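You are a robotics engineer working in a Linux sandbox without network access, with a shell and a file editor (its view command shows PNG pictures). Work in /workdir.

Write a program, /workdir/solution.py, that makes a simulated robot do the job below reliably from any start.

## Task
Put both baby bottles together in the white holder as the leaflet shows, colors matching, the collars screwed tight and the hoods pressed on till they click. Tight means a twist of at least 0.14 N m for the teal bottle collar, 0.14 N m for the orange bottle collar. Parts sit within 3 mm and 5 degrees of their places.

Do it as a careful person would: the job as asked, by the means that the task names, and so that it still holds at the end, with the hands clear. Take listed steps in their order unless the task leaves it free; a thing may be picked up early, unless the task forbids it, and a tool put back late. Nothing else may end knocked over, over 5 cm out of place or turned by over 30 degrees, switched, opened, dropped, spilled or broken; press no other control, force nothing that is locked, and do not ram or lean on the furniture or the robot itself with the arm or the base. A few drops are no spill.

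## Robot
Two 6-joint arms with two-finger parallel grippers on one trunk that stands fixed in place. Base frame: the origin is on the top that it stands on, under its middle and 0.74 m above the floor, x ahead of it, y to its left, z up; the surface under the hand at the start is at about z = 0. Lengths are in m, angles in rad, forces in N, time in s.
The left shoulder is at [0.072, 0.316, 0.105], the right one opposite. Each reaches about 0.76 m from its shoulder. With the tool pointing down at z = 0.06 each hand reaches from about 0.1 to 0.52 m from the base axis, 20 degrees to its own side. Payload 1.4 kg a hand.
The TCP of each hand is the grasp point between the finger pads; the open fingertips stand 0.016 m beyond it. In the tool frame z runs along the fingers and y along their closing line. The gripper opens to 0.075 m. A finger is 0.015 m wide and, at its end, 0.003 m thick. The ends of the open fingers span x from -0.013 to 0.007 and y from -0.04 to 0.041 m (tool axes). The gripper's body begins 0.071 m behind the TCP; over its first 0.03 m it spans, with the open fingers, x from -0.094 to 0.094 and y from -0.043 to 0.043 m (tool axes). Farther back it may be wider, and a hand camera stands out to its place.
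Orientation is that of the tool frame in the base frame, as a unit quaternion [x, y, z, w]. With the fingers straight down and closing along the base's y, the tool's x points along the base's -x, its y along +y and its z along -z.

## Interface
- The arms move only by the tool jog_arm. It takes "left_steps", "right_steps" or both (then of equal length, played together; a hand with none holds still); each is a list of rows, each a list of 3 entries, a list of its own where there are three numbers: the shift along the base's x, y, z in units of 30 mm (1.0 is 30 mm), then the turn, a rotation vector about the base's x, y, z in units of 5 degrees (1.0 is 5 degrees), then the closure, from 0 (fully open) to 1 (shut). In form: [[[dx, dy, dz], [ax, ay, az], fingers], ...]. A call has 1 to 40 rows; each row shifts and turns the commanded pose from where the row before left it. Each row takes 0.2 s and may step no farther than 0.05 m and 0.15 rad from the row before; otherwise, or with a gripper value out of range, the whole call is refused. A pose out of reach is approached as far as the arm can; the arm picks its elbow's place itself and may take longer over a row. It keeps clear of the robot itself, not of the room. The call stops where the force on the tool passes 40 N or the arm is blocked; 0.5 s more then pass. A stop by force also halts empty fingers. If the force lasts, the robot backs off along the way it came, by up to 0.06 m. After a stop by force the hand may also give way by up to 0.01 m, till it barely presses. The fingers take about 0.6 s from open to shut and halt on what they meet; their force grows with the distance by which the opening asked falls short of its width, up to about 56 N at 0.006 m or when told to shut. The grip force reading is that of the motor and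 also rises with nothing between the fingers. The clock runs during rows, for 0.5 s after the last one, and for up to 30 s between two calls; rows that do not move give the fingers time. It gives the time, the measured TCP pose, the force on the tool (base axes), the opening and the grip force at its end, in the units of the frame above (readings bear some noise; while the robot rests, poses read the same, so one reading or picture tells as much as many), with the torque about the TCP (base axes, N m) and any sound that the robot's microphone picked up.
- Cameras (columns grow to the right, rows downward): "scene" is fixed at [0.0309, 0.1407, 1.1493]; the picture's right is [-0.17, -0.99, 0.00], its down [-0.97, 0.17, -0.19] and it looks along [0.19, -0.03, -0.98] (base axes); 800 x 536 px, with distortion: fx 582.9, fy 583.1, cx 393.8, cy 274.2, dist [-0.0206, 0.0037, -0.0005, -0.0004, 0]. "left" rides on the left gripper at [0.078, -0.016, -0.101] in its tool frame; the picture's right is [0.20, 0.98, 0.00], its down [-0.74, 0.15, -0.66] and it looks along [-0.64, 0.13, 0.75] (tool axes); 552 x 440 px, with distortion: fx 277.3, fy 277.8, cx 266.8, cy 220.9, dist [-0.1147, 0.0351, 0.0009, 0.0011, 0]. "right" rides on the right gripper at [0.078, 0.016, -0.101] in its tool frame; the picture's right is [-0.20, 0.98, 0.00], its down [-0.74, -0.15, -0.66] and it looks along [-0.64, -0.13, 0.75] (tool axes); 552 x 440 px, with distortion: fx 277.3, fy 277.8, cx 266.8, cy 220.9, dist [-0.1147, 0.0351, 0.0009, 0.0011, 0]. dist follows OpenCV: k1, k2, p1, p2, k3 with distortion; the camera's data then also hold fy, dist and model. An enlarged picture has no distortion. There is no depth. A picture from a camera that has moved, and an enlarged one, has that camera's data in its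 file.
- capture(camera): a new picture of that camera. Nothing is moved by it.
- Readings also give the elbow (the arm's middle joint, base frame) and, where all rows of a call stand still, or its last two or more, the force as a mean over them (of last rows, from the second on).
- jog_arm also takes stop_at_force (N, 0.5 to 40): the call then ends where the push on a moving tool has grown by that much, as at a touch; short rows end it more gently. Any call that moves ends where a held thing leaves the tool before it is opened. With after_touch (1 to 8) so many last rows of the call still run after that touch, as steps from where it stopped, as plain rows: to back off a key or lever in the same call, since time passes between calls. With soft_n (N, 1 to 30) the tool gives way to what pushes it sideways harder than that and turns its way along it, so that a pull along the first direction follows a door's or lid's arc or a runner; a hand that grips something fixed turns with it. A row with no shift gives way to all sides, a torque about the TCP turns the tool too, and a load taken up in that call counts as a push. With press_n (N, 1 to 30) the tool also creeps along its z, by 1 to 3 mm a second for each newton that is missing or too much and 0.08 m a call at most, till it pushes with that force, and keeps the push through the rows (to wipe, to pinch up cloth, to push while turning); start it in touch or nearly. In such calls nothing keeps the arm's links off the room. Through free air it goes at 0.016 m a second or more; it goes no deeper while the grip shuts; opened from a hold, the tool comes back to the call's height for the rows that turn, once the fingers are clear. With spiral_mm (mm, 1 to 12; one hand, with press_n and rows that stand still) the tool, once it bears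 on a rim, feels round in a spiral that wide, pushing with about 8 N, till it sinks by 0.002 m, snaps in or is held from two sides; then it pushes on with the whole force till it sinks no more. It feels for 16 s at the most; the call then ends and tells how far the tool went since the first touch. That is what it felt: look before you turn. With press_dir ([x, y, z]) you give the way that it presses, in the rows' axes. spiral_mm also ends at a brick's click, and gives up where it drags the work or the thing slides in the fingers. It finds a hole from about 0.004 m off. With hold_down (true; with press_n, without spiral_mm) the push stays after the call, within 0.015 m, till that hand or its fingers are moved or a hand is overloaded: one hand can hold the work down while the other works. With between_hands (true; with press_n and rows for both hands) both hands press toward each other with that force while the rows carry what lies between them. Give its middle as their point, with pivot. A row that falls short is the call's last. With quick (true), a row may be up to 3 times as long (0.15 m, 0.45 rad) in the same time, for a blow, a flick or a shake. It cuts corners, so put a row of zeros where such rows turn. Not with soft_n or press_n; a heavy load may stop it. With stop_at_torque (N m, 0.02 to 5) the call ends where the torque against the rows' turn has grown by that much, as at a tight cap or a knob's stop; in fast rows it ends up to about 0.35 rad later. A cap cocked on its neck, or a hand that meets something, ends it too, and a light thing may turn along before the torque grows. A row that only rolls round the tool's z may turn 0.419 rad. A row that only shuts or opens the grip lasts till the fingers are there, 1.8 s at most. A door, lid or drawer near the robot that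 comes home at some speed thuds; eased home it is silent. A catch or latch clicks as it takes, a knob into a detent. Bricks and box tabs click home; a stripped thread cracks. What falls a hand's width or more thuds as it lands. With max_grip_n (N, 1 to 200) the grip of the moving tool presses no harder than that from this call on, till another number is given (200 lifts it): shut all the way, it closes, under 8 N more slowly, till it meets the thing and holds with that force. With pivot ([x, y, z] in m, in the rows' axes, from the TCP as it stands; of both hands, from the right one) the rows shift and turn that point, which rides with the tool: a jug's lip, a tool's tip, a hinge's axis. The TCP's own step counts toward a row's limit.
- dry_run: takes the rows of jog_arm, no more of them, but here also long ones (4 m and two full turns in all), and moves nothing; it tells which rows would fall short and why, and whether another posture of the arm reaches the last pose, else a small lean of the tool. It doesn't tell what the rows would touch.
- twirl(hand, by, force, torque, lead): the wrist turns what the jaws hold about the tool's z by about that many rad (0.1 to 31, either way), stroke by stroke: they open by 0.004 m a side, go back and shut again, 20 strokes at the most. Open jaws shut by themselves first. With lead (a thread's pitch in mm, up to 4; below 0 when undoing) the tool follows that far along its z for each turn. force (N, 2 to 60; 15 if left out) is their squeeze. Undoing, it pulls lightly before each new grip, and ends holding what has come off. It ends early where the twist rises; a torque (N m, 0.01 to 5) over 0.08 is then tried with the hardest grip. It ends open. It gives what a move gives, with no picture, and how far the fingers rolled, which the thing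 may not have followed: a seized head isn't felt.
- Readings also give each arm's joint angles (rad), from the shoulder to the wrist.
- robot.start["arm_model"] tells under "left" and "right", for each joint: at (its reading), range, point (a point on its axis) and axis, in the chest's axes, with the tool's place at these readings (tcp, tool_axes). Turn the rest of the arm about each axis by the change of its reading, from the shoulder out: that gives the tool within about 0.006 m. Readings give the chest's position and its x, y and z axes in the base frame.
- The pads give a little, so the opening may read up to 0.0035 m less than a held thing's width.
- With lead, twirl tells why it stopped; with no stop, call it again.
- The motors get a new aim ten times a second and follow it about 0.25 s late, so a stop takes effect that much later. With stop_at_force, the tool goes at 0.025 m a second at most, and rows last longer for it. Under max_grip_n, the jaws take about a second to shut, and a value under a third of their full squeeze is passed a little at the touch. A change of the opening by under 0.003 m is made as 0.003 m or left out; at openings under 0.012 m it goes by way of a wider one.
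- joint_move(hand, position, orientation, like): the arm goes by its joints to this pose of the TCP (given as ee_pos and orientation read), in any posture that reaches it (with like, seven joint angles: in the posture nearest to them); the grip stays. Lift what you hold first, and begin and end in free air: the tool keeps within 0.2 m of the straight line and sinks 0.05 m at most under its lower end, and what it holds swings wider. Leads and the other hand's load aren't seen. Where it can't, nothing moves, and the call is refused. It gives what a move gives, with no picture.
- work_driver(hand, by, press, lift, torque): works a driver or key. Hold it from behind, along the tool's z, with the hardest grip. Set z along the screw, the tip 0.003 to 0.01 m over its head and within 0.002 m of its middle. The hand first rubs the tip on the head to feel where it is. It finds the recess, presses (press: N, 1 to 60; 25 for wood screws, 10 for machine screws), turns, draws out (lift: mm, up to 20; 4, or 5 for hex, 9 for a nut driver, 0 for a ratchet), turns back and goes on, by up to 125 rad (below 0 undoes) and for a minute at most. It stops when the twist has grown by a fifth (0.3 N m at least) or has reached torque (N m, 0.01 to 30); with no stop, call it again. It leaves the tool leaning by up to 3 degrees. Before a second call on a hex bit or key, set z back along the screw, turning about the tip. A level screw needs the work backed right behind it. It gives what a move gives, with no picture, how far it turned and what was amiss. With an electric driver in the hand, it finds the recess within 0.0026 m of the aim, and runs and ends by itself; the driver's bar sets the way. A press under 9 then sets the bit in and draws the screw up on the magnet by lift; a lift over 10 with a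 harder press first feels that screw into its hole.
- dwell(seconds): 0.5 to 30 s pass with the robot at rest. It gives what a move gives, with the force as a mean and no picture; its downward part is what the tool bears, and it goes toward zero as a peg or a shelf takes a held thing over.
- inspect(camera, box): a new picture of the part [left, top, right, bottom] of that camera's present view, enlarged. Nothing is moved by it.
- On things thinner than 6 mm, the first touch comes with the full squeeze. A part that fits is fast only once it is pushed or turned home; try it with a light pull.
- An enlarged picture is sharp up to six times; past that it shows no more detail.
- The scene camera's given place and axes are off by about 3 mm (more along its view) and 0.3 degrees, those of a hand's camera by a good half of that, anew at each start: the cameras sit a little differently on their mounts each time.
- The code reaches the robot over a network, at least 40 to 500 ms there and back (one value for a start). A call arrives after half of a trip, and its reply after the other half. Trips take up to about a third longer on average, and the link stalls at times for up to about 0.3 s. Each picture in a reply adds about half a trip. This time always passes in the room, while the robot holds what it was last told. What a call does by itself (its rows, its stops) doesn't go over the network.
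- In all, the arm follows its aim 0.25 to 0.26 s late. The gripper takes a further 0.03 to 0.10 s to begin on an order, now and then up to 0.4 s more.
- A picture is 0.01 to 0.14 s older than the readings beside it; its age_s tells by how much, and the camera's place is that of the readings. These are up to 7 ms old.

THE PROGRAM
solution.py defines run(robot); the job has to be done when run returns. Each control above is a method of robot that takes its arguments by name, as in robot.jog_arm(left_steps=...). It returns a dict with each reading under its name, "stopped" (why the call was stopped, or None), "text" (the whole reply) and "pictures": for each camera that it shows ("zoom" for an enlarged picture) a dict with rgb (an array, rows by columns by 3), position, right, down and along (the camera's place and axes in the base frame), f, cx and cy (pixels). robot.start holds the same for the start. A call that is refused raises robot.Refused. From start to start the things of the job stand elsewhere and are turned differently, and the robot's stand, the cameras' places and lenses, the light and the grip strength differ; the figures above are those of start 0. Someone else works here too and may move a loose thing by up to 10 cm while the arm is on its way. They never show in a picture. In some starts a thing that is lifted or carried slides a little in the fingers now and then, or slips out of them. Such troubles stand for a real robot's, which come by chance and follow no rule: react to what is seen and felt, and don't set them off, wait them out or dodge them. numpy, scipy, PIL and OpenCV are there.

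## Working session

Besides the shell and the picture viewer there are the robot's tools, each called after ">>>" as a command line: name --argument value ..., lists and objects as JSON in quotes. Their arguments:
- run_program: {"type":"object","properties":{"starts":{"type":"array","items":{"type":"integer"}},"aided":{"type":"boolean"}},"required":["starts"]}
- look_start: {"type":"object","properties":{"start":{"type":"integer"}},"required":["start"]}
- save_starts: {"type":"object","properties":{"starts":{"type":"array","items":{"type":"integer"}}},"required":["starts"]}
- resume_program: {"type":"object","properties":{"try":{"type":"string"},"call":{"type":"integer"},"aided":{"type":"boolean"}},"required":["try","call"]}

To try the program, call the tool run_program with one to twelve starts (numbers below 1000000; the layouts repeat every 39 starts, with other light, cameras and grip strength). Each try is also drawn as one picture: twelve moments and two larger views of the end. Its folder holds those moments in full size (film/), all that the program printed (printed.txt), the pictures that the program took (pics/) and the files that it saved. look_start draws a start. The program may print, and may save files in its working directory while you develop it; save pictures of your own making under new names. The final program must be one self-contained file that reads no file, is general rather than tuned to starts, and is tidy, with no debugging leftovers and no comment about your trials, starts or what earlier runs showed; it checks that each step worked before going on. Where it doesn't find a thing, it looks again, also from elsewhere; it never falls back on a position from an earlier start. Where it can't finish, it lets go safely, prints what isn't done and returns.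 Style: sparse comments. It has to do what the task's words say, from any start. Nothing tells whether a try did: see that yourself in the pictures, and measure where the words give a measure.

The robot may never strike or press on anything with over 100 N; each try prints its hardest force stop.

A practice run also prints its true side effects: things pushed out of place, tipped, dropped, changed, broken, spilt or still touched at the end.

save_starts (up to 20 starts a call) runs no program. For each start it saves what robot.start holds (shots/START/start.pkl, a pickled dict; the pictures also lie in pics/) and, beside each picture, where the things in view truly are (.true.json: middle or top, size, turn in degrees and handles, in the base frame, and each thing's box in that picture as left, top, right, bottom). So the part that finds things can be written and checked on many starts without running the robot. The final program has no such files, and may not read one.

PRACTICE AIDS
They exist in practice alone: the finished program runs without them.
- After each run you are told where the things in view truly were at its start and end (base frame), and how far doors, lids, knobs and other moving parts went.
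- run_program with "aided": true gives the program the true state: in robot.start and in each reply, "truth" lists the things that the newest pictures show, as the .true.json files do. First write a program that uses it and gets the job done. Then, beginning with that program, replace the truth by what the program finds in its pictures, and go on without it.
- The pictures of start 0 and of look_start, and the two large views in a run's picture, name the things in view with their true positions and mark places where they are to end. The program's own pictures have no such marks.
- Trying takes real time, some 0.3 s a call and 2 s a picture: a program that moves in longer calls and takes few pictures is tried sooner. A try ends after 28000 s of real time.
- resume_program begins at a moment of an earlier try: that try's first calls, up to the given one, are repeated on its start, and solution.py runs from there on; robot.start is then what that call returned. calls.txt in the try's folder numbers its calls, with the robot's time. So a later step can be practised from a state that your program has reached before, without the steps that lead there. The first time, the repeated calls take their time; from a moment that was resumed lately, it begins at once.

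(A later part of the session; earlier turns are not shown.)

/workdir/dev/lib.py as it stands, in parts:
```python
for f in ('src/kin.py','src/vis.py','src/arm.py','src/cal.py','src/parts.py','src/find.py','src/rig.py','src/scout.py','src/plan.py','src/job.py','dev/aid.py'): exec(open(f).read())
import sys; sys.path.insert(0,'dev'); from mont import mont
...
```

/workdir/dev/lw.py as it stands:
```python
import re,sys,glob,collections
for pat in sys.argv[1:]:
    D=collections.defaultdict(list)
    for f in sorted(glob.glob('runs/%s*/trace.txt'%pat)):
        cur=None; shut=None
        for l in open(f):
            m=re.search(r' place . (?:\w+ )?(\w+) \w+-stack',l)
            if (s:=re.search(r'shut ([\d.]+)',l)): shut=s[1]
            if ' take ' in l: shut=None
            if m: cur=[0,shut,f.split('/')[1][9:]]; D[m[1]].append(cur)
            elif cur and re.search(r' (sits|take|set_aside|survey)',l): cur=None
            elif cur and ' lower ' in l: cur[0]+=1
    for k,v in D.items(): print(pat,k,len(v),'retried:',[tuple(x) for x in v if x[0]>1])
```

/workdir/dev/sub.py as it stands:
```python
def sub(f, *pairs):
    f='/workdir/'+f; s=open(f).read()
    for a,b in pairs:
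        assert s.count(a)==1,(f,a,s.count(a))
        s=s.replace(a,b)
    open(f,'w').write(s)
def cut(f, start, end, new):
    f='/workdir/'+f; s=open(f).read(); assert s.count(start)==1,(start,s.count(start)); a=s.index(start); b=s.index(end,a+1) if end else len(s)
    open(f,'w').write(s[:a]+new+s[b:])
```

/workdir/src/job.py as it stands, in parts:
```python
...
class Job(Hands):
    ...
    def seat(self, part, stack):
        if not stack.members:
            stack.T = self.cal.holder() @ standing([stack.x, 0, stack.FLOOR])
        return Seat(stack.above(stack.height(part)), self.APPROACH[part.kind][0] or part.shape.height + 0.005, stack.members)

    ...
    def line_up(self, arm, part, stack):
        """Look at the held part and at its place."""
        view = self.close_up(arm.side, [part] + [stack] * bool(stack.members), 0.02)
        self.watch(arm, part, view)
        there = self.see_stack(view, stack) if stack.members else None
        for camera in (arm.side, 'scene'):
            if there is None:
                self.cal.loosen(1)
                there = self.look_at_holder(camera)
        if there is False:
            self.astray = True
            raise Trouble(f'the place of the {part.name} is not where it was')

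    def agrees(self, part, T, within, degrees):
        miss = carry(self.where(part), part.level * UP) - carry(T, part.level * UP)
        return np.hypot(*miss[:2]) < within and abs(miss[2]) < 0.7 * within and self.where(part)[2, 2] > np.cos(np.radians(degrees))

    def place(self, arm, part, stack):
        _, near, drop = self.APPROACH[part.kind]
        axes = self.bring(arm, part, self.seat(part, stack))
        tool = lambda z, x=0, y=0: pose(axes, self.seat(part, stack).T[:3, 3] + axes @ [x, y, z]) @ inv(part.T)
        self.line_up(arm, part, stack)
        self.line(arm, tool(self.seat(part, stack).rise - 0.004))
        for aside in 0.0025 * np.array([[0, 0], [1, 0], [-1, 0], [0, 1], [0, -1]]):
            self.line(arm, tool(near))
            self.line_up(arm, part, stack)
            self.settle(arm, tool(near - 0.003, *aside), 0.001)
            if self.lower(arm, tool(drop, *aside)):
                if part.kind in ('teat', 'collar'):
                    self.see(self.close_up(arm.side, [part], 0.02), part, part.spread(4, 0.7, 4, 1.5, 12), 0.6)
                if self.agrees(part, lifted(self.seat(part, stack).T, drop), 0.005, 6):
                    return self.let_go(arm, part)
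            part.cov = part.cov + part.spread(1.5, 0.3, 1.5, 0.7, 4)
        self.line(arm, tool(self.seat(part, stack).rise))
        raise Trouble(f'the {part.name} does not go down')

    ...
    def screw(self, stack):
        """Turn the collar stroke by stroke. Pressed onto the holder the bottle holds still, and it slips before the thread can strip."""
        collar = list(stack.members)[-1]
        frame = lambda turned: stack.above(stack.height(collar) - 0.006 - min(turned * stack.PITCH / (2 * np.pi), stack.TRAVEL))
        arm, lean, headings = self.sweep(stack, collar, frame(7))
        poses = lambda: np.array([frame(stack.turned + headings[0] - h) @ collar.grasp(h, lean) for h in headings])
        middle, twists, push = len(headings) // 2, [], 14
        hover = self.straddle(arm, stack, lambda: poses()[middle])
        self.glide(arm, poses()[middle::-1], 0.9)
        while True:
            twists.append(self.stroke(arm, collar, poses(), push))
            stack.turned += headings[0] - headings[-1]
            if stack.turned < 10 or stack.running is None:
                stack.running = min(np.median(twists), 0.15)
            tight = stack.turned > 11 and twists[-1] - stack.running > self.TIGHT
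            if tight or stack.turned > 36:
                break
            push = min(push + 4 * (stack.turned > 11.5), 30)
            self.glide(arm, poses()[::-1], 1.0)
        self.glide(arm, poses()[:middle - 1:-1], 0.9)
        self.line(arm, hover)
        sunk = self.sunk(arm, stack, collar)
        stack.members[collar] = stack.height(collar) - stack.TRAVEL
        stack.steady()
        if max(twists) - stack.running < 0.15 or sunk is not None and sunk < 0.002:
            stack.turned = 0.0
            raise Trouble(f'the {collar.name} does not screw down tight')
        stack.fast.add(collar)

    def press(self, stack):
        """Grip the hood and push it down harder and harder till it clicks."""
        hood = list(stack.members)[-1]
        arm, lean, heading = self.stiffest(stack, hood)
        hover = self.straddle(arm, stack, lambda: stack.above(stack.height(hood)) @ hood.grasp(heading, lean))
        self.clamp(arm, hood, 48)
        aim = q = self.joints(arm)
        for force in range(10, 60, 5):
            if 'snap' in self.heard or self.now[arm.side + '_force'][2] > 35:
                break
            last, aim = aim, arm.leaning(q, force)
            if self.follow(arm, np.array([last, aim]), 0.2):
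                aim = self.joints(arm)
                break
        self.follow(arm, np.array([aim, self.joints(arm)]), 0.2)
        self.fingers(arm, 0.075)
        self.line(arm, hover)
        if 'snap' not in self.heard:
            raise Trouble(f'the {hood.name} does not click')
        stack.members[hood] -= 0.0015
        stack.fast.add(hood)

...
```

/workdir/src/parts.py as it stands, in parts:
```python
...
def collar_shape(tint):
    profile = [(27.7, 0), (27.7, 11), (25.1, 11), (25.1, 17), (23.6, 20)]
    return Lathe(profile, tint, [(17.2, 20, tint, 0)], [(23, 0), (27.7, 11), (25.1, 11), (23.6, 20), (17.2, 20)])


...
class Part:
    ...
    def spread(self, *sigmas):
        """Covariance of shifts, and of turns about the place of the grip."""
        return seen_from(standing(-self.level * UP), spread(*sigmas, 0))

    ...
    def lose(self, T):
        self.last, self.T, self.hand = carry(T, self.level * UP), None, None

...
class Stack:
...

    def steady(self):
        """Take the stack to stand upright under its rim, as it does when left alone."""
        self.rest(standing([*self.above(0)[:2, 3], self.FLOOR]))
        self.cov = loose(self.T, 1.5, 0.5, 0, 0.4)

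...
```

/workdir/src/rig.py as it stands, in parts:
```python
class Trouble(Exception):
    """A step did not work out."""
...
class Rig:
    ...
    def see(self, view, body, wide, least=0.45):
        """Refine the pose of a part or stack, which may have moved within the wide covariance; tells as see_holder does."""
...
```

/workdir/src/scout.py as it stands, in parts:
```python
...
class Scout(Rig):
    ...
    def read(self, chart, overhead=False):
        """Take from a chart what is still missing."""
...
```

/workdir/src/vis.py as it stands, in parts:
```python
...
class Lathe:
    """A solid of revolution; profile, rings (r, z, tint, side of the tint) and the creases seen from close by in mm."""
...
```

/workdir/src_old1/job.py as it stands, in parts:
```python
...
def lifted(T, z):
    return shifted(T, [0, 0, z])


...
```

```bash
cd /workdir && cp -r src src_old5 && python - <<'E'
exec(open('dev/sub.py').read())
sub('src/parts.py',("""    profile = [(27.7, 0), (27.7, 11), (25.1, 11), (25.1, 17), (23.6, 20)]
    return Lathe(profile, tint, [(17.2, 20, tint, 0)], [(23, 0), (27.7, 11), (25.1, 11), (23.6, 20), (17.2, 20)])""",
"""    profile = [(27.4, 0), (27.4, 11), (24.85, 11), (24.85, 17), (23.4, 20)]
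    return Lathe(profile, tint, [(17, 20, tint, 0)], [(22.8, 0), (27.4, 11), (24.85, 11), (23.4, 20), (17, 20)])"""),
("""    def steady(self):""","""    def top(self):
        return list(self.members)[-1]

    def take_off(self):
        part = self.top()
        part.seated = False
        del self.members[part]
        part.lose(part.T)

    def steady(self):"""))
sub('src/job.py',("""            raise Trouble(f'the place of the {part.name} is not where it was')
""","""            raise Trouble(f'the place of the {part.name} is not where it was')
        if part.kind == 'collar' and self.see(view, stack.top(), stack.top().spread(3, 3, 3, 5, 5), 0.4) is False:
            stack.take_off()
            raise Trouble(f'the teat is gone from the {stack.colour} bottle')
"""),
("0.0025 * np.array([[0, 0], [1, 0]","0.002 * np.array([[0, 0], [1, 0]"),
("lifted(self.seat(part, stack).T, drop), 0.005, 6):","lifted(self.seat(part, stack).T, drop), 0.005, 3 if part.kind == 'collar' else 6):"),
("collar = list(stack.members)[-1]","collar = stack.top()"),("hood = list(stack.members)[-1]","hood = stack.top()"))
E
p() { awk -v a=$2 -v b=$3 '$1>=a && $1<=b' runs/$1/trace.txt | sed 's/True/Y/; s/False/N/' | cut -c1-150; echo; }
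p 037_start118 532 600; p 037_start112 150 200; p 037_start114 180 235; p 037_start114 505 545
```

```text
 532  837  lower Y (-0.7,1.8,-0.5) [-0. -2.  2.]
 535  841  shut 53.2
 538  844  see orange hood v107 r Y  q0.88/0.91 q0.71/0.82 (286,-379,88) t0 err(5,0,1) T0 in(-0.9,0.1,7.9) -40
 538  844 place R orange hood orange-stack
 541  850  see orange hood v108 r Y  q0.96/0.91 (194,-194,178) t0 err(5,1,-1) T1 in(-1.0,0.1,7.9) -40
 541  850  see orange-stack v108 r Y  q0.89/0.69 q0.89/0.69 (193,-191,50) t0 err(6,1,-1) T0
 545  854  see orange hood v109 r Y  q0.91/0.90 (193,-190,141) t0 err(5,1,-1) T0 in(-0.9,0.1,7.9) -40
 545  854  see orange-stack v109 r Y  q0.90/0.69 (193,-192,50) t0 err(6,-0,-1) T0
 549  857  lower Y (0.7,0.9,-1.6) [0. 0. 5.]
 551  860 sits R orange hood orange-stack
 553  861  see orange-stack v110 r Y  q0.83/0.24 q0.80/0.24 (192,-192,51) t0 err(5,0,-0) T0
 553  861  see orange hood v110 r Y  q0.67/1.00 q0.73/1.00 (198,-191,118) t7 err(11,1,-3) T0
 556  868  see orange-stack v111 r Y  q0.46/0.31 q0.60/0.31 (191,-196,52) t1 err(4,-4,1) T0
 556  868  see orange hood v111 r Y  q0.69/0.88 q0.85/0.82 (191,-191,122) t1 err(4,1,1) T0
 556  868  -> N
 556  868 >>> Trouble: the orange hood does not sit right
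 558  870 survey
 561  877  holder v112 s Y  q1.00/0.67 s0 (205,-143) err(5,-0)
 562  877 plan orange hood _
 562  877  -> 0.82 L 0.70 None w0.056
 562  877 plan teal hood _
 562  877  -> 1.27 R 0.52 None w0.056
 562  877 take R teal hood 0.52
 566  884  see teal hood v114 r Y  q0.97/1.00 (191,-371,25) t0 err(7,-0,1) T0
 571  888  lower Y (-0.4,0.3,0.9) [-0.  1. -0.]
 574  893  shut 53.3
 577  896  see teal hood v116 r Y  q0.83/0.90 q0.83/0.90 (190,-372,89) t0 err(7,1,1) T0 in(-0.5,0.1,7.9) -30
 577  896 place R teal hood teal-stack
 580  901  see teal hood v117 r Y  q0.89/0.90 q0.89/0.90 (219,-91,227) t0 err(5,2,-1) T0 in(-0.5,0.1,7.9) -30
 580  901  see teal-stack v117 r Y  q0.93/0.73 (218,-91,75) t0 err(5,2,-1) T0
 584  905  see teal hood v118 r Y  q0.90/0.90 q0.91/0.90 (218,-90,189) t0 err(4,1,-1) T0 in(-0.4,0.1,7.8) -30
 584  905  see teal-stack v118 r Y  q0.89/0.67 q0.90/0.67 (217,-92,75) t0 err(4,1,-1) T0
 588  909  lower Y (-0.1,0.8,1.9) [1. 1. 2.]
 590  912 sits R teal hood teal-stack
 592  913  see teal-stack v119 r Y  q0.88/0.34 q0.88/0.34 (217,-92,76) t0 err(4,1,0) T0
 592  913  see teal hood v119 r Y  q0.70/1.00 q0.46/0.94 (217,-92,172) t0 err(4,0,1) T0
 592  913  -> Y
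 592  913 press teal-stack
 592  913  stiffest teal-stack teal hood
 592  913   -> R 0.26 0.70
 596  917  see teal-stack v120 r Y  q0.80/0.85 q0.80/0.85 (218,-92,76) t0 err(5,1,0) T0

 151  294  see tall bottle v48 l Y  q0.84/0.80 q0.86/0.79 (241,15,76) t0 err(4,-0,0) T0
 151  294  -> Y
 151  294 plan short vent _
 151  294  -> 0.40 L -0.70 (415,-246,4) w0.04
 151  294 plan tall vent _
 151  294  -> 0.65 L 2.09 (198,160,5) w0.042
 151  294 take L tall vent 2.09
 155  306  see tall vent v49 l Y  q0.62/0.53 q0.64/0.54 (552,255,9) t84 err(2,-3,-4) T83
 161  312  lower Y (0.3,-0.6,-0.8) [-5.  0. -1.]
 163  316  shut 39.4
 166  319  see tall vent v51 l N  q0.41/0.50 q0.51/0.50 (551,255,60) t84 err(1,-4,-5) T83 in(0.4,0.0,3.6) -120
 166  319  see tall vent v51 l Y  q0.32/0.51 q0.58/0.52 (553,257,60) t82 err(3,-2,-5) T83 in(-2.4,0.5,4.1) -119
 166  319 set_down L tall vent (198,160,5)
 169  324  see tall vent v52 l N  q0.27/0.47 q0.35/0.47 (252,204,44) t83 err(2,-2,-0) T84 in(-2.4,0.5,4.1) -119
 169  324  see tall vent v52 l N  q0.27/0.47 q0.36/0.51 (252,204,44) t83 err(2,-2,-0) T84 in(-2.4,0.5,4.1) -119
 169  324 >>> Trouble: the tall vent does not show in the fingers
 169  324 set_aside L tall vent
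 174  337  lower Y (-0.4,-0.0,-0.2) [-0.  1.  3.]
 178  342 survey
 181  349  holder v53 s Y  q1.00/0.69 s0 (220,-33) err(3,0)
 182  349 plan short vent _
 182  349  -> 0.70 L -0.70 (460,-211,4) w0.042
 182  349 plan tall vent _
 182  349  -> 1.18 L 1.57 None w0.042
 182  349 take L tall vent 1.57
 186  359  see tall vent v55 l Y  q0.98/0.66 (212,200,15) t83 err(3,0,2) T83
 191  364  lower Y (-0.1,-0.8,0.3) [0. 2. 1.]
 192  367  shut 38.8
 195  370  see tall vent v57 l Y  q0.94/0.56 (212,198,63) t82 err(4,-2,-1) T83 in(-0.9,0.4,4.8) -89
 195  370 place L tall vent teal-stack
 198  377  see tall vent v58 l Y  q0.83/0.57 q0.86/0.57 (241,14,233) t1 err(4,-3,-0) T2 in(-1.2,0.6,5.0) -88
 198  377  see teal-stack v58 l None  q0.00/0.00 q0.00/0.00 (241,15,76) t0 err(4,-0,0) T0
 199  377  holder v59 l None  q0.00/0.00 s0 (220,-33) err(3,0)
 200  377  holder v60 s Y  q1.00/0.69 s0 (220,-32) err(3,1)

 180  374  lower N (3.4,-3.7,20.6) [-3.  4. -2.]
 183  376  see tall bottle v64 l Y  q0.84/0.87 q0.84/0.87 (280,-102,107) t8 err(6,-2,-1) T9 in(-1.1,1.6,1.8) -36
 184  376  holder v65 l Y  q0.97/0.42 s0 (336,-97) err(4,-1)
 190  384  lower N (1.1,0.1,21.7) [0. 0. 0.]
 193  386  see tall bottle v66 l Y  q0.88/0.85 q0.88/0.85 (282,-105,108) t6 err(7,-2,-0) T7 in(-1.9,1.6,1.4) -40
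 194  386  holder v67 l Y  q0.99/0.42 s1 (337,-97) err(5,-1)
 198  391  lower N (-1.3,0.7,23.6) [-1.  0. -0.]
 201  393  see tall bottle v68 l Y  q0.82/0.81 q0.83/0.80 (285,-108,110) t6 err(7,-3,-1) T7 in(-2.6,1.5,1.1) -46
 202  393  holder v69 l Y  q0.97/0.40 s1 (337,-97) err(5,-1)
 208  400  lower Y (1.0,-1.2,4.5) [-1. -1.  1.]
 211  403  see tall bottle v70 l Y  q0.81/0.81 q0.82/0.81 (285,-108,105) t1 err(6,-4,-0) T2 in(-2.6,1.5,1.1) -46
 212  403  holder v71 l Y  q0.98/0.42 s2 (336,-97) err(4,-1)
 217  408  lower N (1.7,-1.5,23.2) [-0.  1. -2.]
 218  410 >>> Trouble: the tall bottle does not go down
 218  410 set_aside L tall bottle
 223  418  lower Y (0.5,-0.6,0.1) [ 2. -2.  3.]
 227  423 survey
 230  430  holder v72 s Y  q1.00/0.80 s0 (336,-97) err(4,-1)
 231  430 plan tall bottle _
 231  430  -> 1.30 R 0.35 None w0.056
 231  430 take R tall bottle 0.35

 510  856  stroke 18 0.26
 514  862  see orange collar v124 r Y  q0.89/0.79 q0.88/0.80 (385,-79,93) t0 err(2,1,-2) T0
 514  862  sunk 8.1
 514  862 plan teal collar _
 514  862  -> 1.17 R 0.52 None w0.056
 514  862 take R teal collar 0.52
 518  871  see teal collar v125 r Y  q0.93/1.00 (195,-255,10) t0 err(6,-2,-0) T0
 523  876  lower N (-0.6,3.6,46.9) [-0. -2. -2.]
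 523  876 >>> Trouble: the fingers do not get round the teal collar
 525  878 survey
 528  882  holder v127 s Y  q0.99/0.53 s0 (336,-97) err(3,-1)
 529  882 plan teal collar _
 529  882  -> 1.21 R 0.52 None w0.056
 529  882 take R teal collar 0.52
 533  891  see teal collar v129 r Y  q0.91/1.00 (192,-252,10) t0 err(3,1,0) T0
 539  897  lower Y (-0.2,-0.1,-0.1) [-1.  1.  2.]
 540  899  shut 55.0
 543  902  see teal collar v131 r Y  q0.84/0.91 q0.84/0.91 (193,-252,48) t0 err(3,1,-0) T0 in(-0.4,-0.6,7.2) -30
 543  902 place R teal collar teal-stack
```

```bash
cd /workdir && p() { awk -v a=$2 -v b=$3 '$1>=a && $1<=b' runs/$1/trace.txt | sed 's/True/Y/; s/False/N/' | cut -c1-150; echo; }
p 037_start114 100 183; ./vw 037_start114 4 400 60 62 63 64 66 68 70 71; python dev/lw.py 037
```

```text
 100  257   see teat v40 l N  q0.20/1.00 q0.26/1.00 (651,128,12) t115 err(242,61,-13) T0
 101  257   see teat v41 l N  q0.24/1.00 q0.28/1.00 (516,114,12) t115 err(107,47,-13) T0
 101  257  peer (542,-276,0)
 105  275   read chart7 1s h1.00 s0.87 others 14 missing: ['teat'] guess: ['teat(513,-268)', 'teat(676,-321)', 'teat(512,-211)', 'teat(563,-170)', 'te
 106  275   see teat v43 r N  q0.26/1.00 q0.27/1.00 (560,-290,12) t115 err(151,-357,-13) T0
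 107  275   see teat v44 r N  q0.23/0.79 q0.24/0.80 (512,-211,19) t0 err(103,-278,-6) T0
 107  275  peer (512,-211,0)
 112  289   read chart8 1s h1.00 s0.87 others 14 missing: ['teat'] guess: ['teat(538,-275)']
 113  289   see teat v46 r N  q0.29/1.00 q0.22/0.91 (521,-279,13) t115 err(112,-346,-12) T0
 113  289  peer (80,-110,0)
 116  297   read chart9 1s h1.00 s0.87 others 14 missing: ['teat'] guess: ['teat(495,123)', 'teat(581,166)', 'teat(481,103)', 'teat(556,144)', 'teat(4
 117  297   see teat v48 r Y  q0.80/1.00 q0.79/1.00 (413,66,23) t0 err(4,-1,-2) T0
 117  297 plan short bottle _
 117  297  -> 1.30 R 0.35 None w0.056
 117  297 take R short bottle 0.35
 121  304  see short bottle v49 r Y  q0.66/1.00 q0.66/1.00 (302,65,40) t0 err(4,-4,-5) T0
 127  311  lower Y (-0.4,-0.3,-0.7) [2. 2. 1.]
 128  313  shut 53.3
 131  316  see short bottle v51 r Y  q0.73/0.90 q0.72/0.90 (302,64,102) t1 err(4,-3,-6) T0 in(1.2,-0.7,2.4) -20
 131  316 place R short bottle orange-stack
 134  321  see short bottle v52 r Y  q0.75/0.91 q0.76/0.91 (386,-82,96) t2 err(3,-2,-3) T3 in(2.3,-0.7,3.1) -19
 135  321  holder v53 r Y  q1.00/0.30 s8 (337,-97) err(5,-1)
 139  325  see short bottle v54 r Y  q0.79/0.91 q0.79/0.91 (386,-84,84) t0 err(3,-2,-0) T0 in(2.4,-0.6,3.9) -19
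 140  325  holder v55 r Y  q1.00/0.30 s2 (337,-97) err(5,-1)
 145  330  lower Y (-0.1,0.5,0.2) [2. 1. 2.]
 147  333 sits R short bottle orange-stack
 149  335  see short bottle v56 r Y  q0.81/0.75 q0.81/0.75 (387,-82,51) t0 err(3,-0,-0) T0
 149  335  -> Y
 149  335 plan tall bottle _
 149  335  -> 1.22 L 0.52 None w0.056
 149  335 take L tall bottle 0.52
 154  344  see tall bottle v57 l Y  q0.90/0.80 q0.91/0.80 (213,207,70) t0 err(5,0,-0) T0
 160  351  lower Y (0.6,0.6,0.1) [ 1. -2.  2.]
 161  353  shut 52.2
 164  356  see tall bottle v59 l Y  q0.89/0.92 q0.89/0.92 (214,209,133) t1 err(6,1,-0) T1 in(0.5,1.2,1.5) -30
 164  356 place L tall bottle teal-stack
 167  362  see tall bottle v60 l Y  q0.88/0.92 q0.89/0.92 (286,-110,121) t0 err(5,-1,-3) T1 in(0.4,1.5,1.8) -30
 168  362  holder v61 l Y  q0.99/0.46 s4 (336,-97) err(4,-1)
 172  366  see tall bottle v62 l Y  q0.86/0.92 q0.87/0.92 (286,-112,109) t0 err(6,-2,-1) T1 in(0.2,1.6,1.9) -30
 173  366  holder v63 l Y  q1.00/0.52 s0 (336,-97) err(4,-1)
 180  374  lower N (3.4,-3.7,20.6) [-3.  4. -2.]
 183  376  see tall bottle v64 l Y  q0.84/0.87 q0.84/0.87 (280,-102,107) t8 err(6,-2,-1) T9 in(-1.1,1.6,1.8) -36

037 bottle 19 retried: [(5, '52.2', '114'), (2, '54.1', '116')]
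037 vent 18 retried: []
037 teat 18 retried: [(3, '26.8', '111'), (2, '25.5', '112'), (3, '26.3', '118')]
037 collar 19 retried: [(2, '54.1', '111')]
037 hood 17 retried: []
```

View /tmp/m.png

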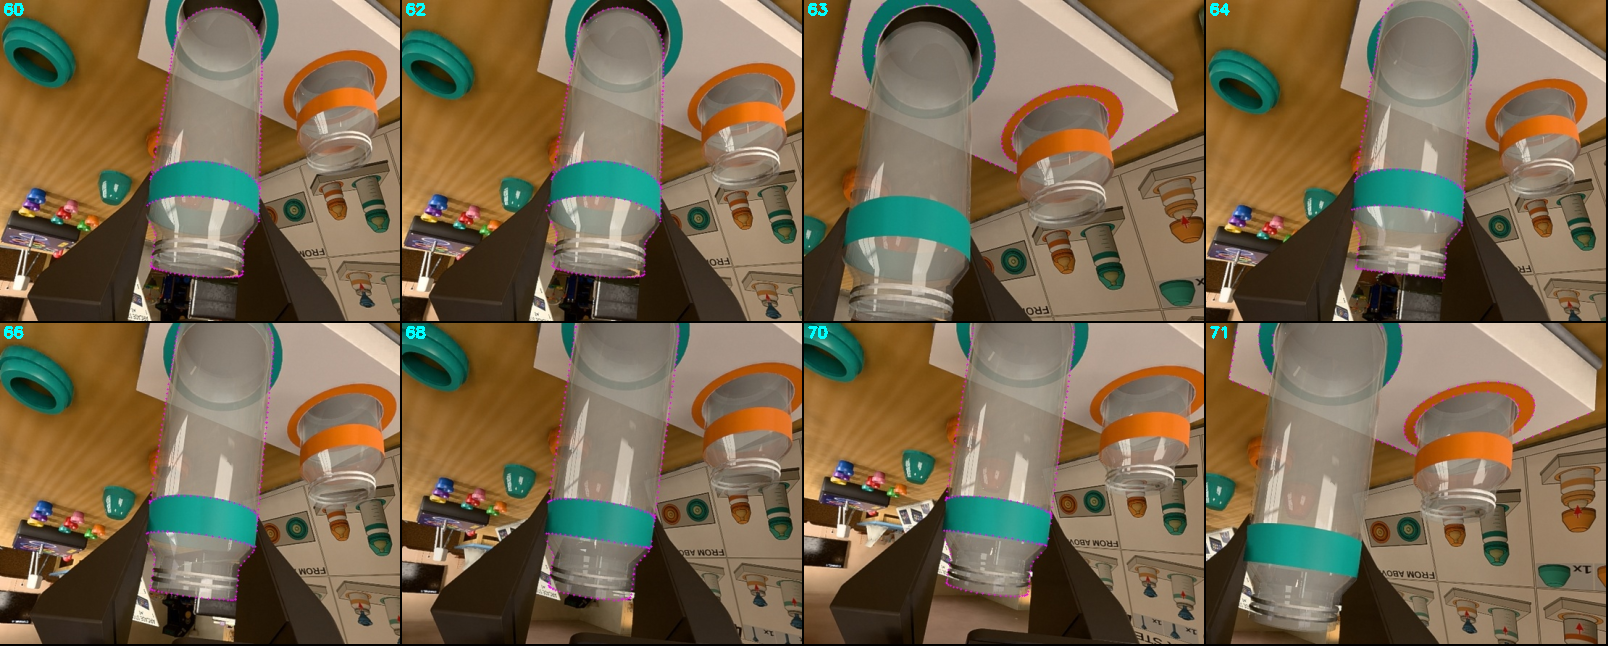

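```bash
cd /workdir && ./mk dev/log.py && OMP_NUM_THREADS=1 timeout 550 python dev/sim.py 11 2>&1 | tail -5
```

```text
11 426 calls 590s cpu 13s Both bottles are together.
```

>>> run_program --starts '[122,123,124,125,126,127,128,129,130]' --aided true

```text
start 122: the program ran to its end; ended at 1124 s after 625 calls; force stops 0; side effects: none; picture: runs/038_start122/film.png
truly, at the start (base frame, m): bottle holder middle [0.18, 0.056, 0.016], turned -152.0 degrees; tall baby bottle middle [0.31, 0.396, 0.07], turned 93.0 degrees; long vent tube middle [0.186, 0.257, 0.013], turned 26.0 degrees; wide teat middle [0.349, 0.074, 0.019], turned -112.0 degrees; short baby bottle middle [0.302, 0.28, 0.045], turned -81.0 degrees; short vent tube middle [0.274, 0.533, 0.013], turned -64.0 degrees; wide teat middle [0.399, -0.101, 0.019], turned -145.0 degrees; teal bottle collar middle [0.317, -0.159, 0.01], turned 85.0 degrees; teal bottle hood middle [0.286, -0.252, 0.024], turned 52.0 degrees; orange bottle collar middle [0.399, -0.015, 0.01], turned -175.0 degrees; orange bottle hood middle [0.413, -0.193, 0.024], turned -92.0 degrees; drying stand middle [0.41, 0.335, 0.023], turned -90.0 degrees; pink button rim middle [0.315, -0.44, 0.012], turned -90.0 degrees; orange button rim middle [0.385, -0.51, 0.012], turned -90.0 degrees; red button rim middle [0.315, -0.51, 0.012], turned -90.0 degrees; leaflet middle [0.598, 0.101, 0.133], turned -91.0 degrees
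truly, at the end (base frame, m): bottle holder middle [0.18, 0.056, 0.016], turned -152.0 degrees; tall baby bottle middle [0.226, 0.079, 0.076], turned 144.0 degrees; long vent tube middle [0.226, 0.08, 0.087], turned 159.0 degrees; short baby bottle middle [0.136, 0.033, 0.051], turned -166.0 degrees; teal bottle collar middle [0.226, 0.079, 0.145], turned 158.0 degrees; teal bottle hood middle [0.226, 0.079, 0.17], turned 43.0 degrees; orange bottle hood middle [0.136, 0.033, 0.12], turned 59.0 degrees; blue button rim middle [0.245, -0.44, 0.012], turned -90.0 degrees; purple button rim middle [0.245, -0.51, 0.012], turned -90.0 degrees; pink button rim middle [0.315, -0.44, 0.012], turned -90.0 degrees; red button rim middle [0.315, -0.51, 0.012], turned -90.0 degrees; yellow button rim middle [0.245, -0.58, 0.012], turned -90.0 degrees; teal button rim middle [0.315, -0.58, 0.012], turned -90.0 degrees; orange button rim middle [0.385, -0.51, 0.012], turned -90.0 degrees; drying stand middle [0.41, 0.335, 0.023], turned -90.0 degrees; green button rim middle [0.385, -0.58, 0.012], turned -90.0 degrees

start 123: the program ran to its end; ended at 991 s after 617 calls; force stops 0; side effects: none; picture: runs/038_start123/film.png
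truly, at the start (base frame, m): bottle holder middle [0.213, -0.227, 0.016], turned -64.0 degrees; tall baby bottle middle [0.085, 0.143, 0.07], turned 21.0 degrees; long vent tube middle [0.302, 0.371, 0.013], turned 63.0 degrees; wide teat middle [0.526, 0.172, 0.019], turned 65.0 degrees; short baby bottle middle [0.31, 0.08, 0.045], turned 69.0 degrees; short vent tube middle [0.466, 0.037, 0.013], turned -64.0 degrees; wide teat middle [0.162, -0.003, 0.019], turned -62.0 degrees; teal bottle collar middle [0.401, -0.46, 0.01], turned -152.0 degrees; teal bottle hood middle [0.149, -0.447, 0.024], turned -7.0 degrees; orange bottle collar middle [0.362, -0.302, 0.01], turned -69.0 degrees; orange bottle hood middle [0.438, -0.146, 0.024], turned -136.0 degrees; drying stand middle [0.407, 0.124, 0.023], turned -89.0 degrees; leaflet middle [0.602, -0.109, 0.133], turned -88.0 degrees; pink button rim middle [0.315, -0.64, 0.012], turned -90.0 degrees; blue button rim middle [0.245, -0.64, 0.012], turned -90.0 degrees; orange button rim middle [0.385, -0.71, 0.012], turned -90.0 degrees
truly, at the end (base frame, m): bottle holder middle [0.213, -0.227, 0.016], turned -65.0 degrees; tall baby bottle middle [0.19, -0.179, 0.076], turned -121.0 degrees; long vent tube middle [0.19, -0.179, 0.087], turned -62.0 degrees; short baby bottle middle [0.235, -0.274, 0.051], turned 138.0 degrees; short vent tube middle [0.235, -0.273, 0.062], turned -39.0 degrees; teal bottle collar middle [0.19, -0.179, 0.145], turned -145.0 degrees; teal bottle hood middle [0.19, -0.179, 0.17], turned 4.0 degrees; orange bottle collar middle [0.235, -0.274, 0.095], turned 110.0 degrees; orange bottle hood middle [0.235, -0.274, 0.12], turned 134.0 degrees; blue button rim middle [0.245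, -0.64, 0.012], turned -90.0 degrees; purple button rim middle [0.245, -0.71, 0.012], turned -90.0 degrees; red button rim middle [0.315, -0.71, 0.012], turned -90.0 degrees

start 124: the program ran to its end; ended at 1113 s after 652 calls; force stops 0; side effects: none; picture: runs/038_start124/film.png
truly, at the start (base frame, m): bottle holder middle [0.217, 0.299, 0.016], turned -122.0 degrees; tall baby bottle middle [0.325, 0.535, 0.07], turned 76.0 degrees; long vent tube middle [0.221, 0.538, 0.013], turned -36.0 degrees; wide teat middle [0.385, 0.187, 0.019], turned 145.0 degrees; short baby bottle middle [0.412, 0.307, 0.045], turned 156.0 degrees; short vent tube middle [0.109, 0.665, 0.013], turned 179.0 degrees; wide teat middle [0.356, 0.09, 0.019], turned 81.0 degrees; teal bottle collar middle [0.174, -0.001, 0.01], turned -79.0 degrees; teal bottle hood middle [0.422, -0.043, 0.024], turned 149.0 degrees; orange bottle collar middle [0.233, 0.096, 0.01], turned 32.0 degrees; orange bottle hood middle [0.434, 0.084, 0.024], turned 88.0 degrees; orange button rim middle [0.385, -0.31, 0.012], turned -90.0 degrees; green button rim middle [0.385, -0.38, 0.012], turned -90.0 degrees; red button rim middle [0.315, -0.31, 0.012], turned -90.0 degrees; pink button rim middle [0.315, -0.24, 0.012], turned -90.0 degrees; teal button rim middle [0.315, -0.38, 0.012], turned -90.0 degrees
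truly, at the end (base frame, m): bottle holder middle [0.216, 0.299, 0.016], turned -122.0 degrees; tall baby bottle middle [0.242, 0.342, 0.076], turned 149.0 degrees; long vent tube middle [0.242, 0.342, 0.087], turned -22.0 degrees; wide teat middle [0.242, 0.342, 0.168], turned 5.0 degrees; short baby bottle middle [0.189, 0.253, 0.051], turned 54.0 degrees; short vent tube middle [0.188, 0.254, 0.062], turned 66.0 degrees; wide teat middle [0.188, 0.254, 0.118], turned -38.0 degrees; teal bottle collar middle [0.242, 0.342, 0.145], turned 154.0 degrees; teal bottle hood middle [0.242, 0.342, 0.17], turned 129.0 degrees; orange bottle collar middle [0.189, 0.253, 0.095], turned -90.0 degrees; orange bottle hood middle [0.189, 0.253, 0.12], turned 88.0 degrees; yellow button rim middle [0.245, -0.38, 0.012], turned -90.0 degrees; teal button rim middle [0.315, -0.38, 0.012], turned -90.0 degrees; purple button rim middle [0.245, -0.31, 0.012], turned -90.0 degrees; red button rim middle [0.315, -0.31, 0.012], turned -90.0 degrees; green button rim middle [0.385, -0.38, 0.012], turned -90.0 degrees

start 125: the program ran to its end; ended at 1180 s after 634 calls; force stops 0; side effects: none; picture: runs/038_start125/film.png
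truly, at the start (base frame, m): bottle holder middle [0.301, -0.101, 0.016], turned -86.0 degrees; tall baby bottle middle [0.194, -0.039, 0.07], turned 1.0 degrees; long vent tube middle [0.415, 0.294, 0.016], turned -163.0 degrees; wide teat middle [0.564, 0.173, 0.019], turned 143.0 degrees; short baby bottle middle [0.321, 0.085, 0.045], turned 158.0 degrees; short vent tube middle [0.177, 0.127, 0.013], turned -170.0 degrees; wide teat middle [0.405, -0.067, 0.019], turned -81.0 degrees; teal bottle collar middle [0.431, -0.346, 0.01], turned -178.0 degrees; teal bottle hood middle [0.438, -0.252, 0.024], turned 173.0 degrees; orange bottle collar middle [0.169, -0.283, 0.01], turned -53.0 degrees; orange bottle hood middle [0.159, -0.173, 0.024], turned -114.0 degrees; drying stand middle [0.41, 0.135, 0.023], turned -90.0 degrees; leaflet middle [0.604, -0.1, 0.133], turned -90.0 degrees; blue button rim middle [0.245, -0.64, 0.012], turned -90.0 degrees
truly, at the end (base frame, m): bottle holder middle [0.301, -0.1, 0.016], turned -87.0 degrees; tall baby bottle middle [0.298, -0.049, 0.076], turned -177.0 degrees; long vent tube middle [0.298, -0.049, 0.087], turned -160.0 degrees; short baby bottle middle [0.303, -0.15, 0.051], turned -171.0 degrees; teal bottle collar middle [0.298, -0.049, 0.145], turned -3.0 degrees; teal bottle hood middle [0.298, -0.049, 0.17], turned 162.0 degrees; orange bottle collar middle [0.303, -0.15, 0.095], turned -6.0 degrees; orange bottle hood middle [0.303, -0.15, 0.12], turned -66.0 degrees; blue button rim middle [0.245, -0.64, 0.012], turned -90.0 degrees; pink button rim middle [0.315, -0.64, 0.012], turned -90.0 degrees; purple button rim middle [0.245, -0.71, 0.012], turned -90.0 degrees; red button rim middle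 [0.315, -0.71, 0.012], turned -90.0 degrees

start 126: the program ran to its end; ended at 1123 s after 626 calls; force stops 0; side effects: none; picture: runs/038_start126/film.png
truly, at the start (base frame, m): bottle holder middle [0.302, 0.184, 0.016], turned -93.0 degrees; tall baby bottle middle [0.197, 0.336, 0.07], turned -2.0 degrees; long vent tube middle [0.324, 0.408, 0.013], turned -177.0 degrees; wide teat middle [0.511, 0.429, 0.019], turned 39.0 degrees; short baby bottle middle [0.419, 0.17, 0.045], turned 85.0 degrees; short vent tube middle [0.135, 0.472, 0.013], turned 18.0 degrees; wide teat middle [0.433, 0.079, 0.019], turned -109.0 degrees; teal bottle collar middle [0.333, -0.026, 0.01], turned 32.0 degrees; teal bottle hood middle [0.206, -0.042, 0.024], turned -127.0 degrees; orange bottle collar middle [0.197, 0.121, 0.01], turned -13.0 degrees; orange bottle hood middle [0.492, -0.192, 0.024], turned -112.0 degrees; pink button rim middle [0.315, -0.34, 0.012], turned -90.0 degrees; orange button rim middle [0.385, -0.41, 0.012], turned -90.0 degrees; red button rim middle [0.315, -0.41, 0.012], turned -90.0 degrees; blue button rim middle [0.245, -0.34, 0.012], turned -90.0 degrees; green button rim middle [0.385, -0.48, 0.012], turned -90.0 degrees
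truly, at the end (base frame, m): bottle holder middle [0.302, 0.184, 0.016], turned -93.0 degrees; tall baby bottle middle [0.304, 0.237, 0.076], turned -106.0 degrees; long vent tube middle [0.303, 0.237, 0.087], turned 54.0 degrees; short baby bottle middle [0.299, 0.13, 0.051], turned -10.0 degrees; short vent tube middle [0.299, 0.131, 0.062], turned 39.0 degrees; teal bottle collar middle [0.304, 0.237, 0.145], turned -51.0 degrees; teal bottle hood middle [0.304, 0.237, 0.17], turned -57.0 degrees; orange bottle collar middle [0.299, 0.13, 0.095], turned -68.0 degrees; orange bottle hood middle [0.299, 0.13, 0.12], turned -34.0 degrees; yellow button rim middle [0.245, -0.48, 0.012], turned -90.0 degrees; purple button rim middle [0.245, -0.41, 0.012], turned -90.0 degrees; teal button rim middle [0.315, -0.48, 0.012], turned -90.0 degrees; red button rim middle [0.315, -0.41, 0.012], turned -90.0 degrees; blue button rim middle [0.245, -0.34, 0.012], turned -90.0 degrees; pink button rim middle [0.315, -0.34, 0.012], turned -90.0 degrees; green button rim middle [0.385, -0.48, 0.012], turned -90.0 degrees

start 127: the program ran to its end; ended at 1378 s after 730 calls; force stops 0; side effects: none; picture: runs/038_start127/film.png
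truly, at the start (base frame, m): bottle holder middle [0.23, 0.21, 0.016], turned 4.0 degrees; tall baby bottle middle [0.195, 0.316, 0.07], turned 89.0 degrees; long vent tube middle [0.148, 0.635, 0.013], turned -57.0 degrees; wide teat middle [0.158, 0.434, 0.019], turned -164.0 degrees; short baby bottle middle [0.33, 0.409, 0.045], turned 94.0 degrees; short vent tube middle [0.309, 0.587, 0.013], turned -171.0 degrees; wide teat middle [0.426, 0.243, 0.019], turned 149.0 degrees; teal bottle collar middle [0.31, 0.094, 0.01], turned 172.0 degrees; teal bottle hood middle [0.395, 0.157, 0.024], turned -12.0 degrees; orange bottle collar middle [0.179, 0.072, 0.01], turned 138.0 degrees; orange bottle hood middle [0.343, -0.064, 0.024], turned 35.0 degrees; pink button rim middle [0.315, -0.34, 0.012], turned -90.0 degrees; orange button rim middle [0.385, -0.41, 0.012], turned -90.0 degrees; drying stand middle [0.41, 0.435, 0.023], turned -90.0 degrees; red button rim middle [0.315, -0.41, 0.012], turned -90.0 degrees; blue button rim middle [0.245, -0.34, 0.012], turned -90.0 degrees
truly, at the end (base frame, m): bottle holder middle [0.229, 0.21, 0.016], turned 4.0 degrees; tall baby bottle middle [0.175, 0.207, 0.076], turned -160.0 degrees; long vent tube middle [0.176, 0.207, 0.087], turned -21.0 degrees; short baby bottle middle [0.28, 0.215, 0.051], turned 180.0 degrees; short vent tube middle [0.28, 0.216, 0.062], turned 136.0 degrees; teal bottle collar middle [0.175, 0.207, 0.145], turned 43.0 degrees; teal bottle hood middle [0.175, 0.207, 0.17], turned 37.0 degrees; orange bottle collar middle [0.28, 0.215, 0.095], turned -76.0 degrees; orange bottle hood middle [0.28, 0.215, 0.12], turned 45.0 degrees; yellow button rim middle [0.245, -0.48, 0.012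], turned -90.0 degrees; purple button rim middle [0.245, -0.41, 0.012], turned -90.0 degrees; teal button rim middle [0.315, -0.48, 0.012], turned -90.0 degrees; red button rim middle [0.315, -0.41, 0.012], turned -90.0 degrees; blue button rim middle [0.245, -0.34, 0.012], turned -90.0 degrees; pink button rim middle [0.315, -0.34, 0.012], turned -90.0 degrees; drying stand middle [0.41, 0.435, 0.023], turned -90.0 degrees

start 128: the program ran to its end; ended at 1169 s after 667 calls; force stops 0; side effects: none; picture: runs/038_start128/film.png
truly, at the start (base frame, m): bottle holder middle [0.234, 0.12, 0.016], turned 96.0 degrees; tall baby bottle middle [0.195, 0.372, 0.027], turned 170.0 degrees; long vent tube middle [0.403, 0.322, 0.015], turned 137.0 degrees; wide teat middle [0.435, -0.055, 0.019], turned 3.0 degrees; short baby bottle middle [0.528, 0.333, 0.045], turned 81.0 degrees; short vent tube middle [0.261, 0.493, 0.013], turned -39.0 degrees; wide teat middle [0.297, 0.385, 0.019], turned -168.0 degrees; teal bottle collar middle [0.154, -0.323, 0.01], turned 86.0 degrees; teal bottle hood middle [0.143, -0.13, 0.024], turned -34.0 degrees; orange bottle collar middle [0.316, -0.154, 0.01], turned 85.0 degrees; orange bottle hood middle [0.387, -0.294, 0.024], turned 143.0 degrees; pink button rim middle [0.315, -0.49, 0.012], turned -90.0 degrees; orange button rim middle [0.385, -0.56, 0.012], turned -90.0 degrees; purple button rim middle [0.245, -0.56, 0.012], turned -90.0 degrees; green button rim middle [0.385, -0.63, 0.012], turned -90.0 degrees; teal button rim middle [0.315, -0.63, 0.012], turned -90.0 degrees
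truly, at the end (base frame, m): bottle holder middle [0.234, 0.121, 0.016], turned 96.0 degrees; tall baby bottle middle [0.238, 0.069, 0.076], turned -16.0 degrees; long vent tube middle [0.238, 0.069, 0.087], turned -20.0 degrees; short baby bottle middle [0.23, 0.172, 0.051], turned -109.0 degrees; teal bottle collar middle [0.238, 0.069, 0.145], turned -31.0 degrees; teal bottle hood middle [0.238, 0.069, 0.17], turned 56.0 degrees; orange bottle collar middle [0.23, 0.172, 0.095], turned -162.0 degrees; orange bottle hood middle [0.23, 0.172, 0.12], turned -123.0 degrees; blue button rim middle [0.245, -0.49, 0.012], turned -90.0 degrees; pink button rim middle [0.315, -0.49, 0.012], turned -90.0 degrees; purple button rim middle [0.245, -0.56, 0.012], turned -90.0 degrees; red button rim middle [0.315, -0.56, 0.012], turned -90.0 degrees; orange button rim middle [0.385, -0.56, 0.012], turned -90.0 degrees; yellow button rim middle [0.245, -0.63, 0.012], turned -90.0 degrees; teal button rim middle [0.315, -0.63, 0.012], turned -90.0 degrees; green button rim middle [0.385, -0.63, 0.012], turned -90.0 degrees

start 129: the program ran to its end; ended at 1692 s after 947 calls; force stops 0; side effects: none; picture: runs/038_start129/film.png
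truly, at the start (base frame, m): bottle holder middle [0.309, 0.232, 0.016], turned 90.0 degrees; tall baby bottle middle [0.276, 0.527, 0.07], turned 94.0 degrees; long vent tube middle [0.123, 0.563, 0.013], turned -100.0 degrees; wide teat middle [0.447, 0.366, 0.019], turned -113.0 degrees; short baby bottle middle [0.16, 0.186, 0.045], turned 161.0 degrees; short vent tube middle [0.169, 0.668, 0.013], turned -176.0 degrees; wide teat middle [0.118, 0.437, 0.019], turned 25.0 degrees; teal bottle collar middle [0.239, 0.006, 0.01], turned 52.0 degrees; teal bottle hood middle [0.166, 0.098, 0.024], turned 174.0 degrees; orange bottle collar middle [0.381, -0.061, 0.01], turned 179.0 degrees; orange bottle hood middle [0.437, 0.187, 0.024], turned 3.0 degrees; orange button rim middle [0.385, -0.31, 0.012], turned -90.0 degrees; green button rim middle [0.385, -0.38, 0.012], turned -90.0 degrees; red button rim middle [0.315, -0.31, 0.012], turned -90.0 degrees; pink button rim middle [0.315, -0.24, 0.012], turned -90.0 degrees; teal button rim middle [0.315, -0.38, 0.012], turned -90.0 degrees
truly, at the end (base frame, m): bottle holder middle [0.31, 0.233, 0.016], turned 90.0 degrees; tall baby bottle middle [0.311, 0.18, 0.076], turned 53.0 degrees; long vent tube middle [0.312, 0.179, 0.087], turned 66.0 degrees; short baby bottle middle [0.309, 0.286, 0.051], turned 38.0 degrees; short vent tube middle [0.308, 0.286, 0.062], turned -97.0 degrees; teal bottle collar middle [0.311, 0.18, 0.145], turned -11.0 degrees; teal bottle hood middle [0.311, 0.18, 0.17], turned -96.0 degrees; orange bottle collar middle [0.309, 0.286, 0.095], turned 2.0 degrees; orange bottle hood middle [0.309, 0.286, 0.12], turned -69.0 degrees; yellow button rim middle [0.245, -0.38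, 0.012], turned -90.0 degrees; teal button rim middle [0.315, -0.38, 0.012], turned -90.0 degrees; purple button rim middle [0.245, -0.31, 0.012], turned -90.0 degrees; red button rim middle [0.315, -0.31, 0.012], turned -90.0 degrees; green button rim middle [0.385, -0.38, 0.012], turned -90.0 degrees; orange button rim middle [0.385, -0.31, 0.012], turned -90.0 degrees; blue button rim middle [0.245, -0.24, 0.012], turned -90.0 degrees

start 130: the program ran to its end; ended at 1261 s after 721 calls; force stops 0; side effects: none; picture: runs/038_start130/film.png
truly, at the start (base frame, m): bottle holder middle [0.255, -0.099, 0.016], turned -90.0 degrees; tall baby bottle middle [0.204, 0.341, 0.07], turned -60.0 degrees; long vent tube middle [0.131, 0.04, 0.013], turned -159.0 degrees; wide teat middle [0.494, 0.2, 0.019], turned -180.0 degrees; short baby bottle middle [0.317, 0.078, 0.045], turned -52.0 degrees; wide teat middle [0.369, -0.186, 0.019], turned 99.0 degrees; teal bottle collar middle [0.308, -0.365, 0.01], turned 13.0 degrees; teal bottle hood middle [0.172, -0.496, 0.024], turned 93.0 degrees; orange bottle collar middle [0.205, -0.344, 0.01], turned -164.0 degrees; orange bottle hood middle [0.395, -0.376, 0.024], turned 2.0 degrees; drying stand middle [0.41, 0.135, 0.023], turned -90.0 degrees; leaflet middle [0.577, -0.077, 0.133], turned -90.0 degrees; blue button rim middle [0.245, -0.64, 0.012], turned -90.0 degrees; red button rim middle [0.315, -0.71, 0.012], turned -90.0 degrees
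truly, at the end (base frame, m): bottle holder middle [0.261, -0.095, 0.016], turned -89.0 degrees; tall baby bottle middle [0.26, -0.044, 0.076], turned -78.0 degrees; long vent tube middle [0.26, -0.044, 0.087], turned 175.0 degrees; short baby bottle middle [0.262, -0.147, 0.051], turned -117.0 degrees; short vent tube middle [0.262, -0.146, 0.062], turned 163.0 degrees; wide teat middle [0.26, -0.044, 0.168], turned -149.0 degrees; teal bottle collar middle [0.26, -0.044, 0.145], turned -146.0 degrees; teal bottle hood middle [0.26, -0.044, 0.17], turned 143.0 degrees; orange bottle collar middle [0.262, -0.147, 0.095], turned -70.0 degrees; orange bottle hood middle [0.262, -0.147, 0.12], turned 135.0 degrees; blue button rim middle [0.245, -0.64, 0.012], turned -90.0 degrees; pink button rim middle [0.315, -0.64, 0.012], turned -90.0 degrees; purple button rim middle [0.245, -0.71, 0.012], turned -90.0 degrees; red button rim middle [0.315, -0.71, 0.012], turned -90.0 degrees; orange button rim middle [0.385, -0.71, 0.012], turned -90.0 degrees
```

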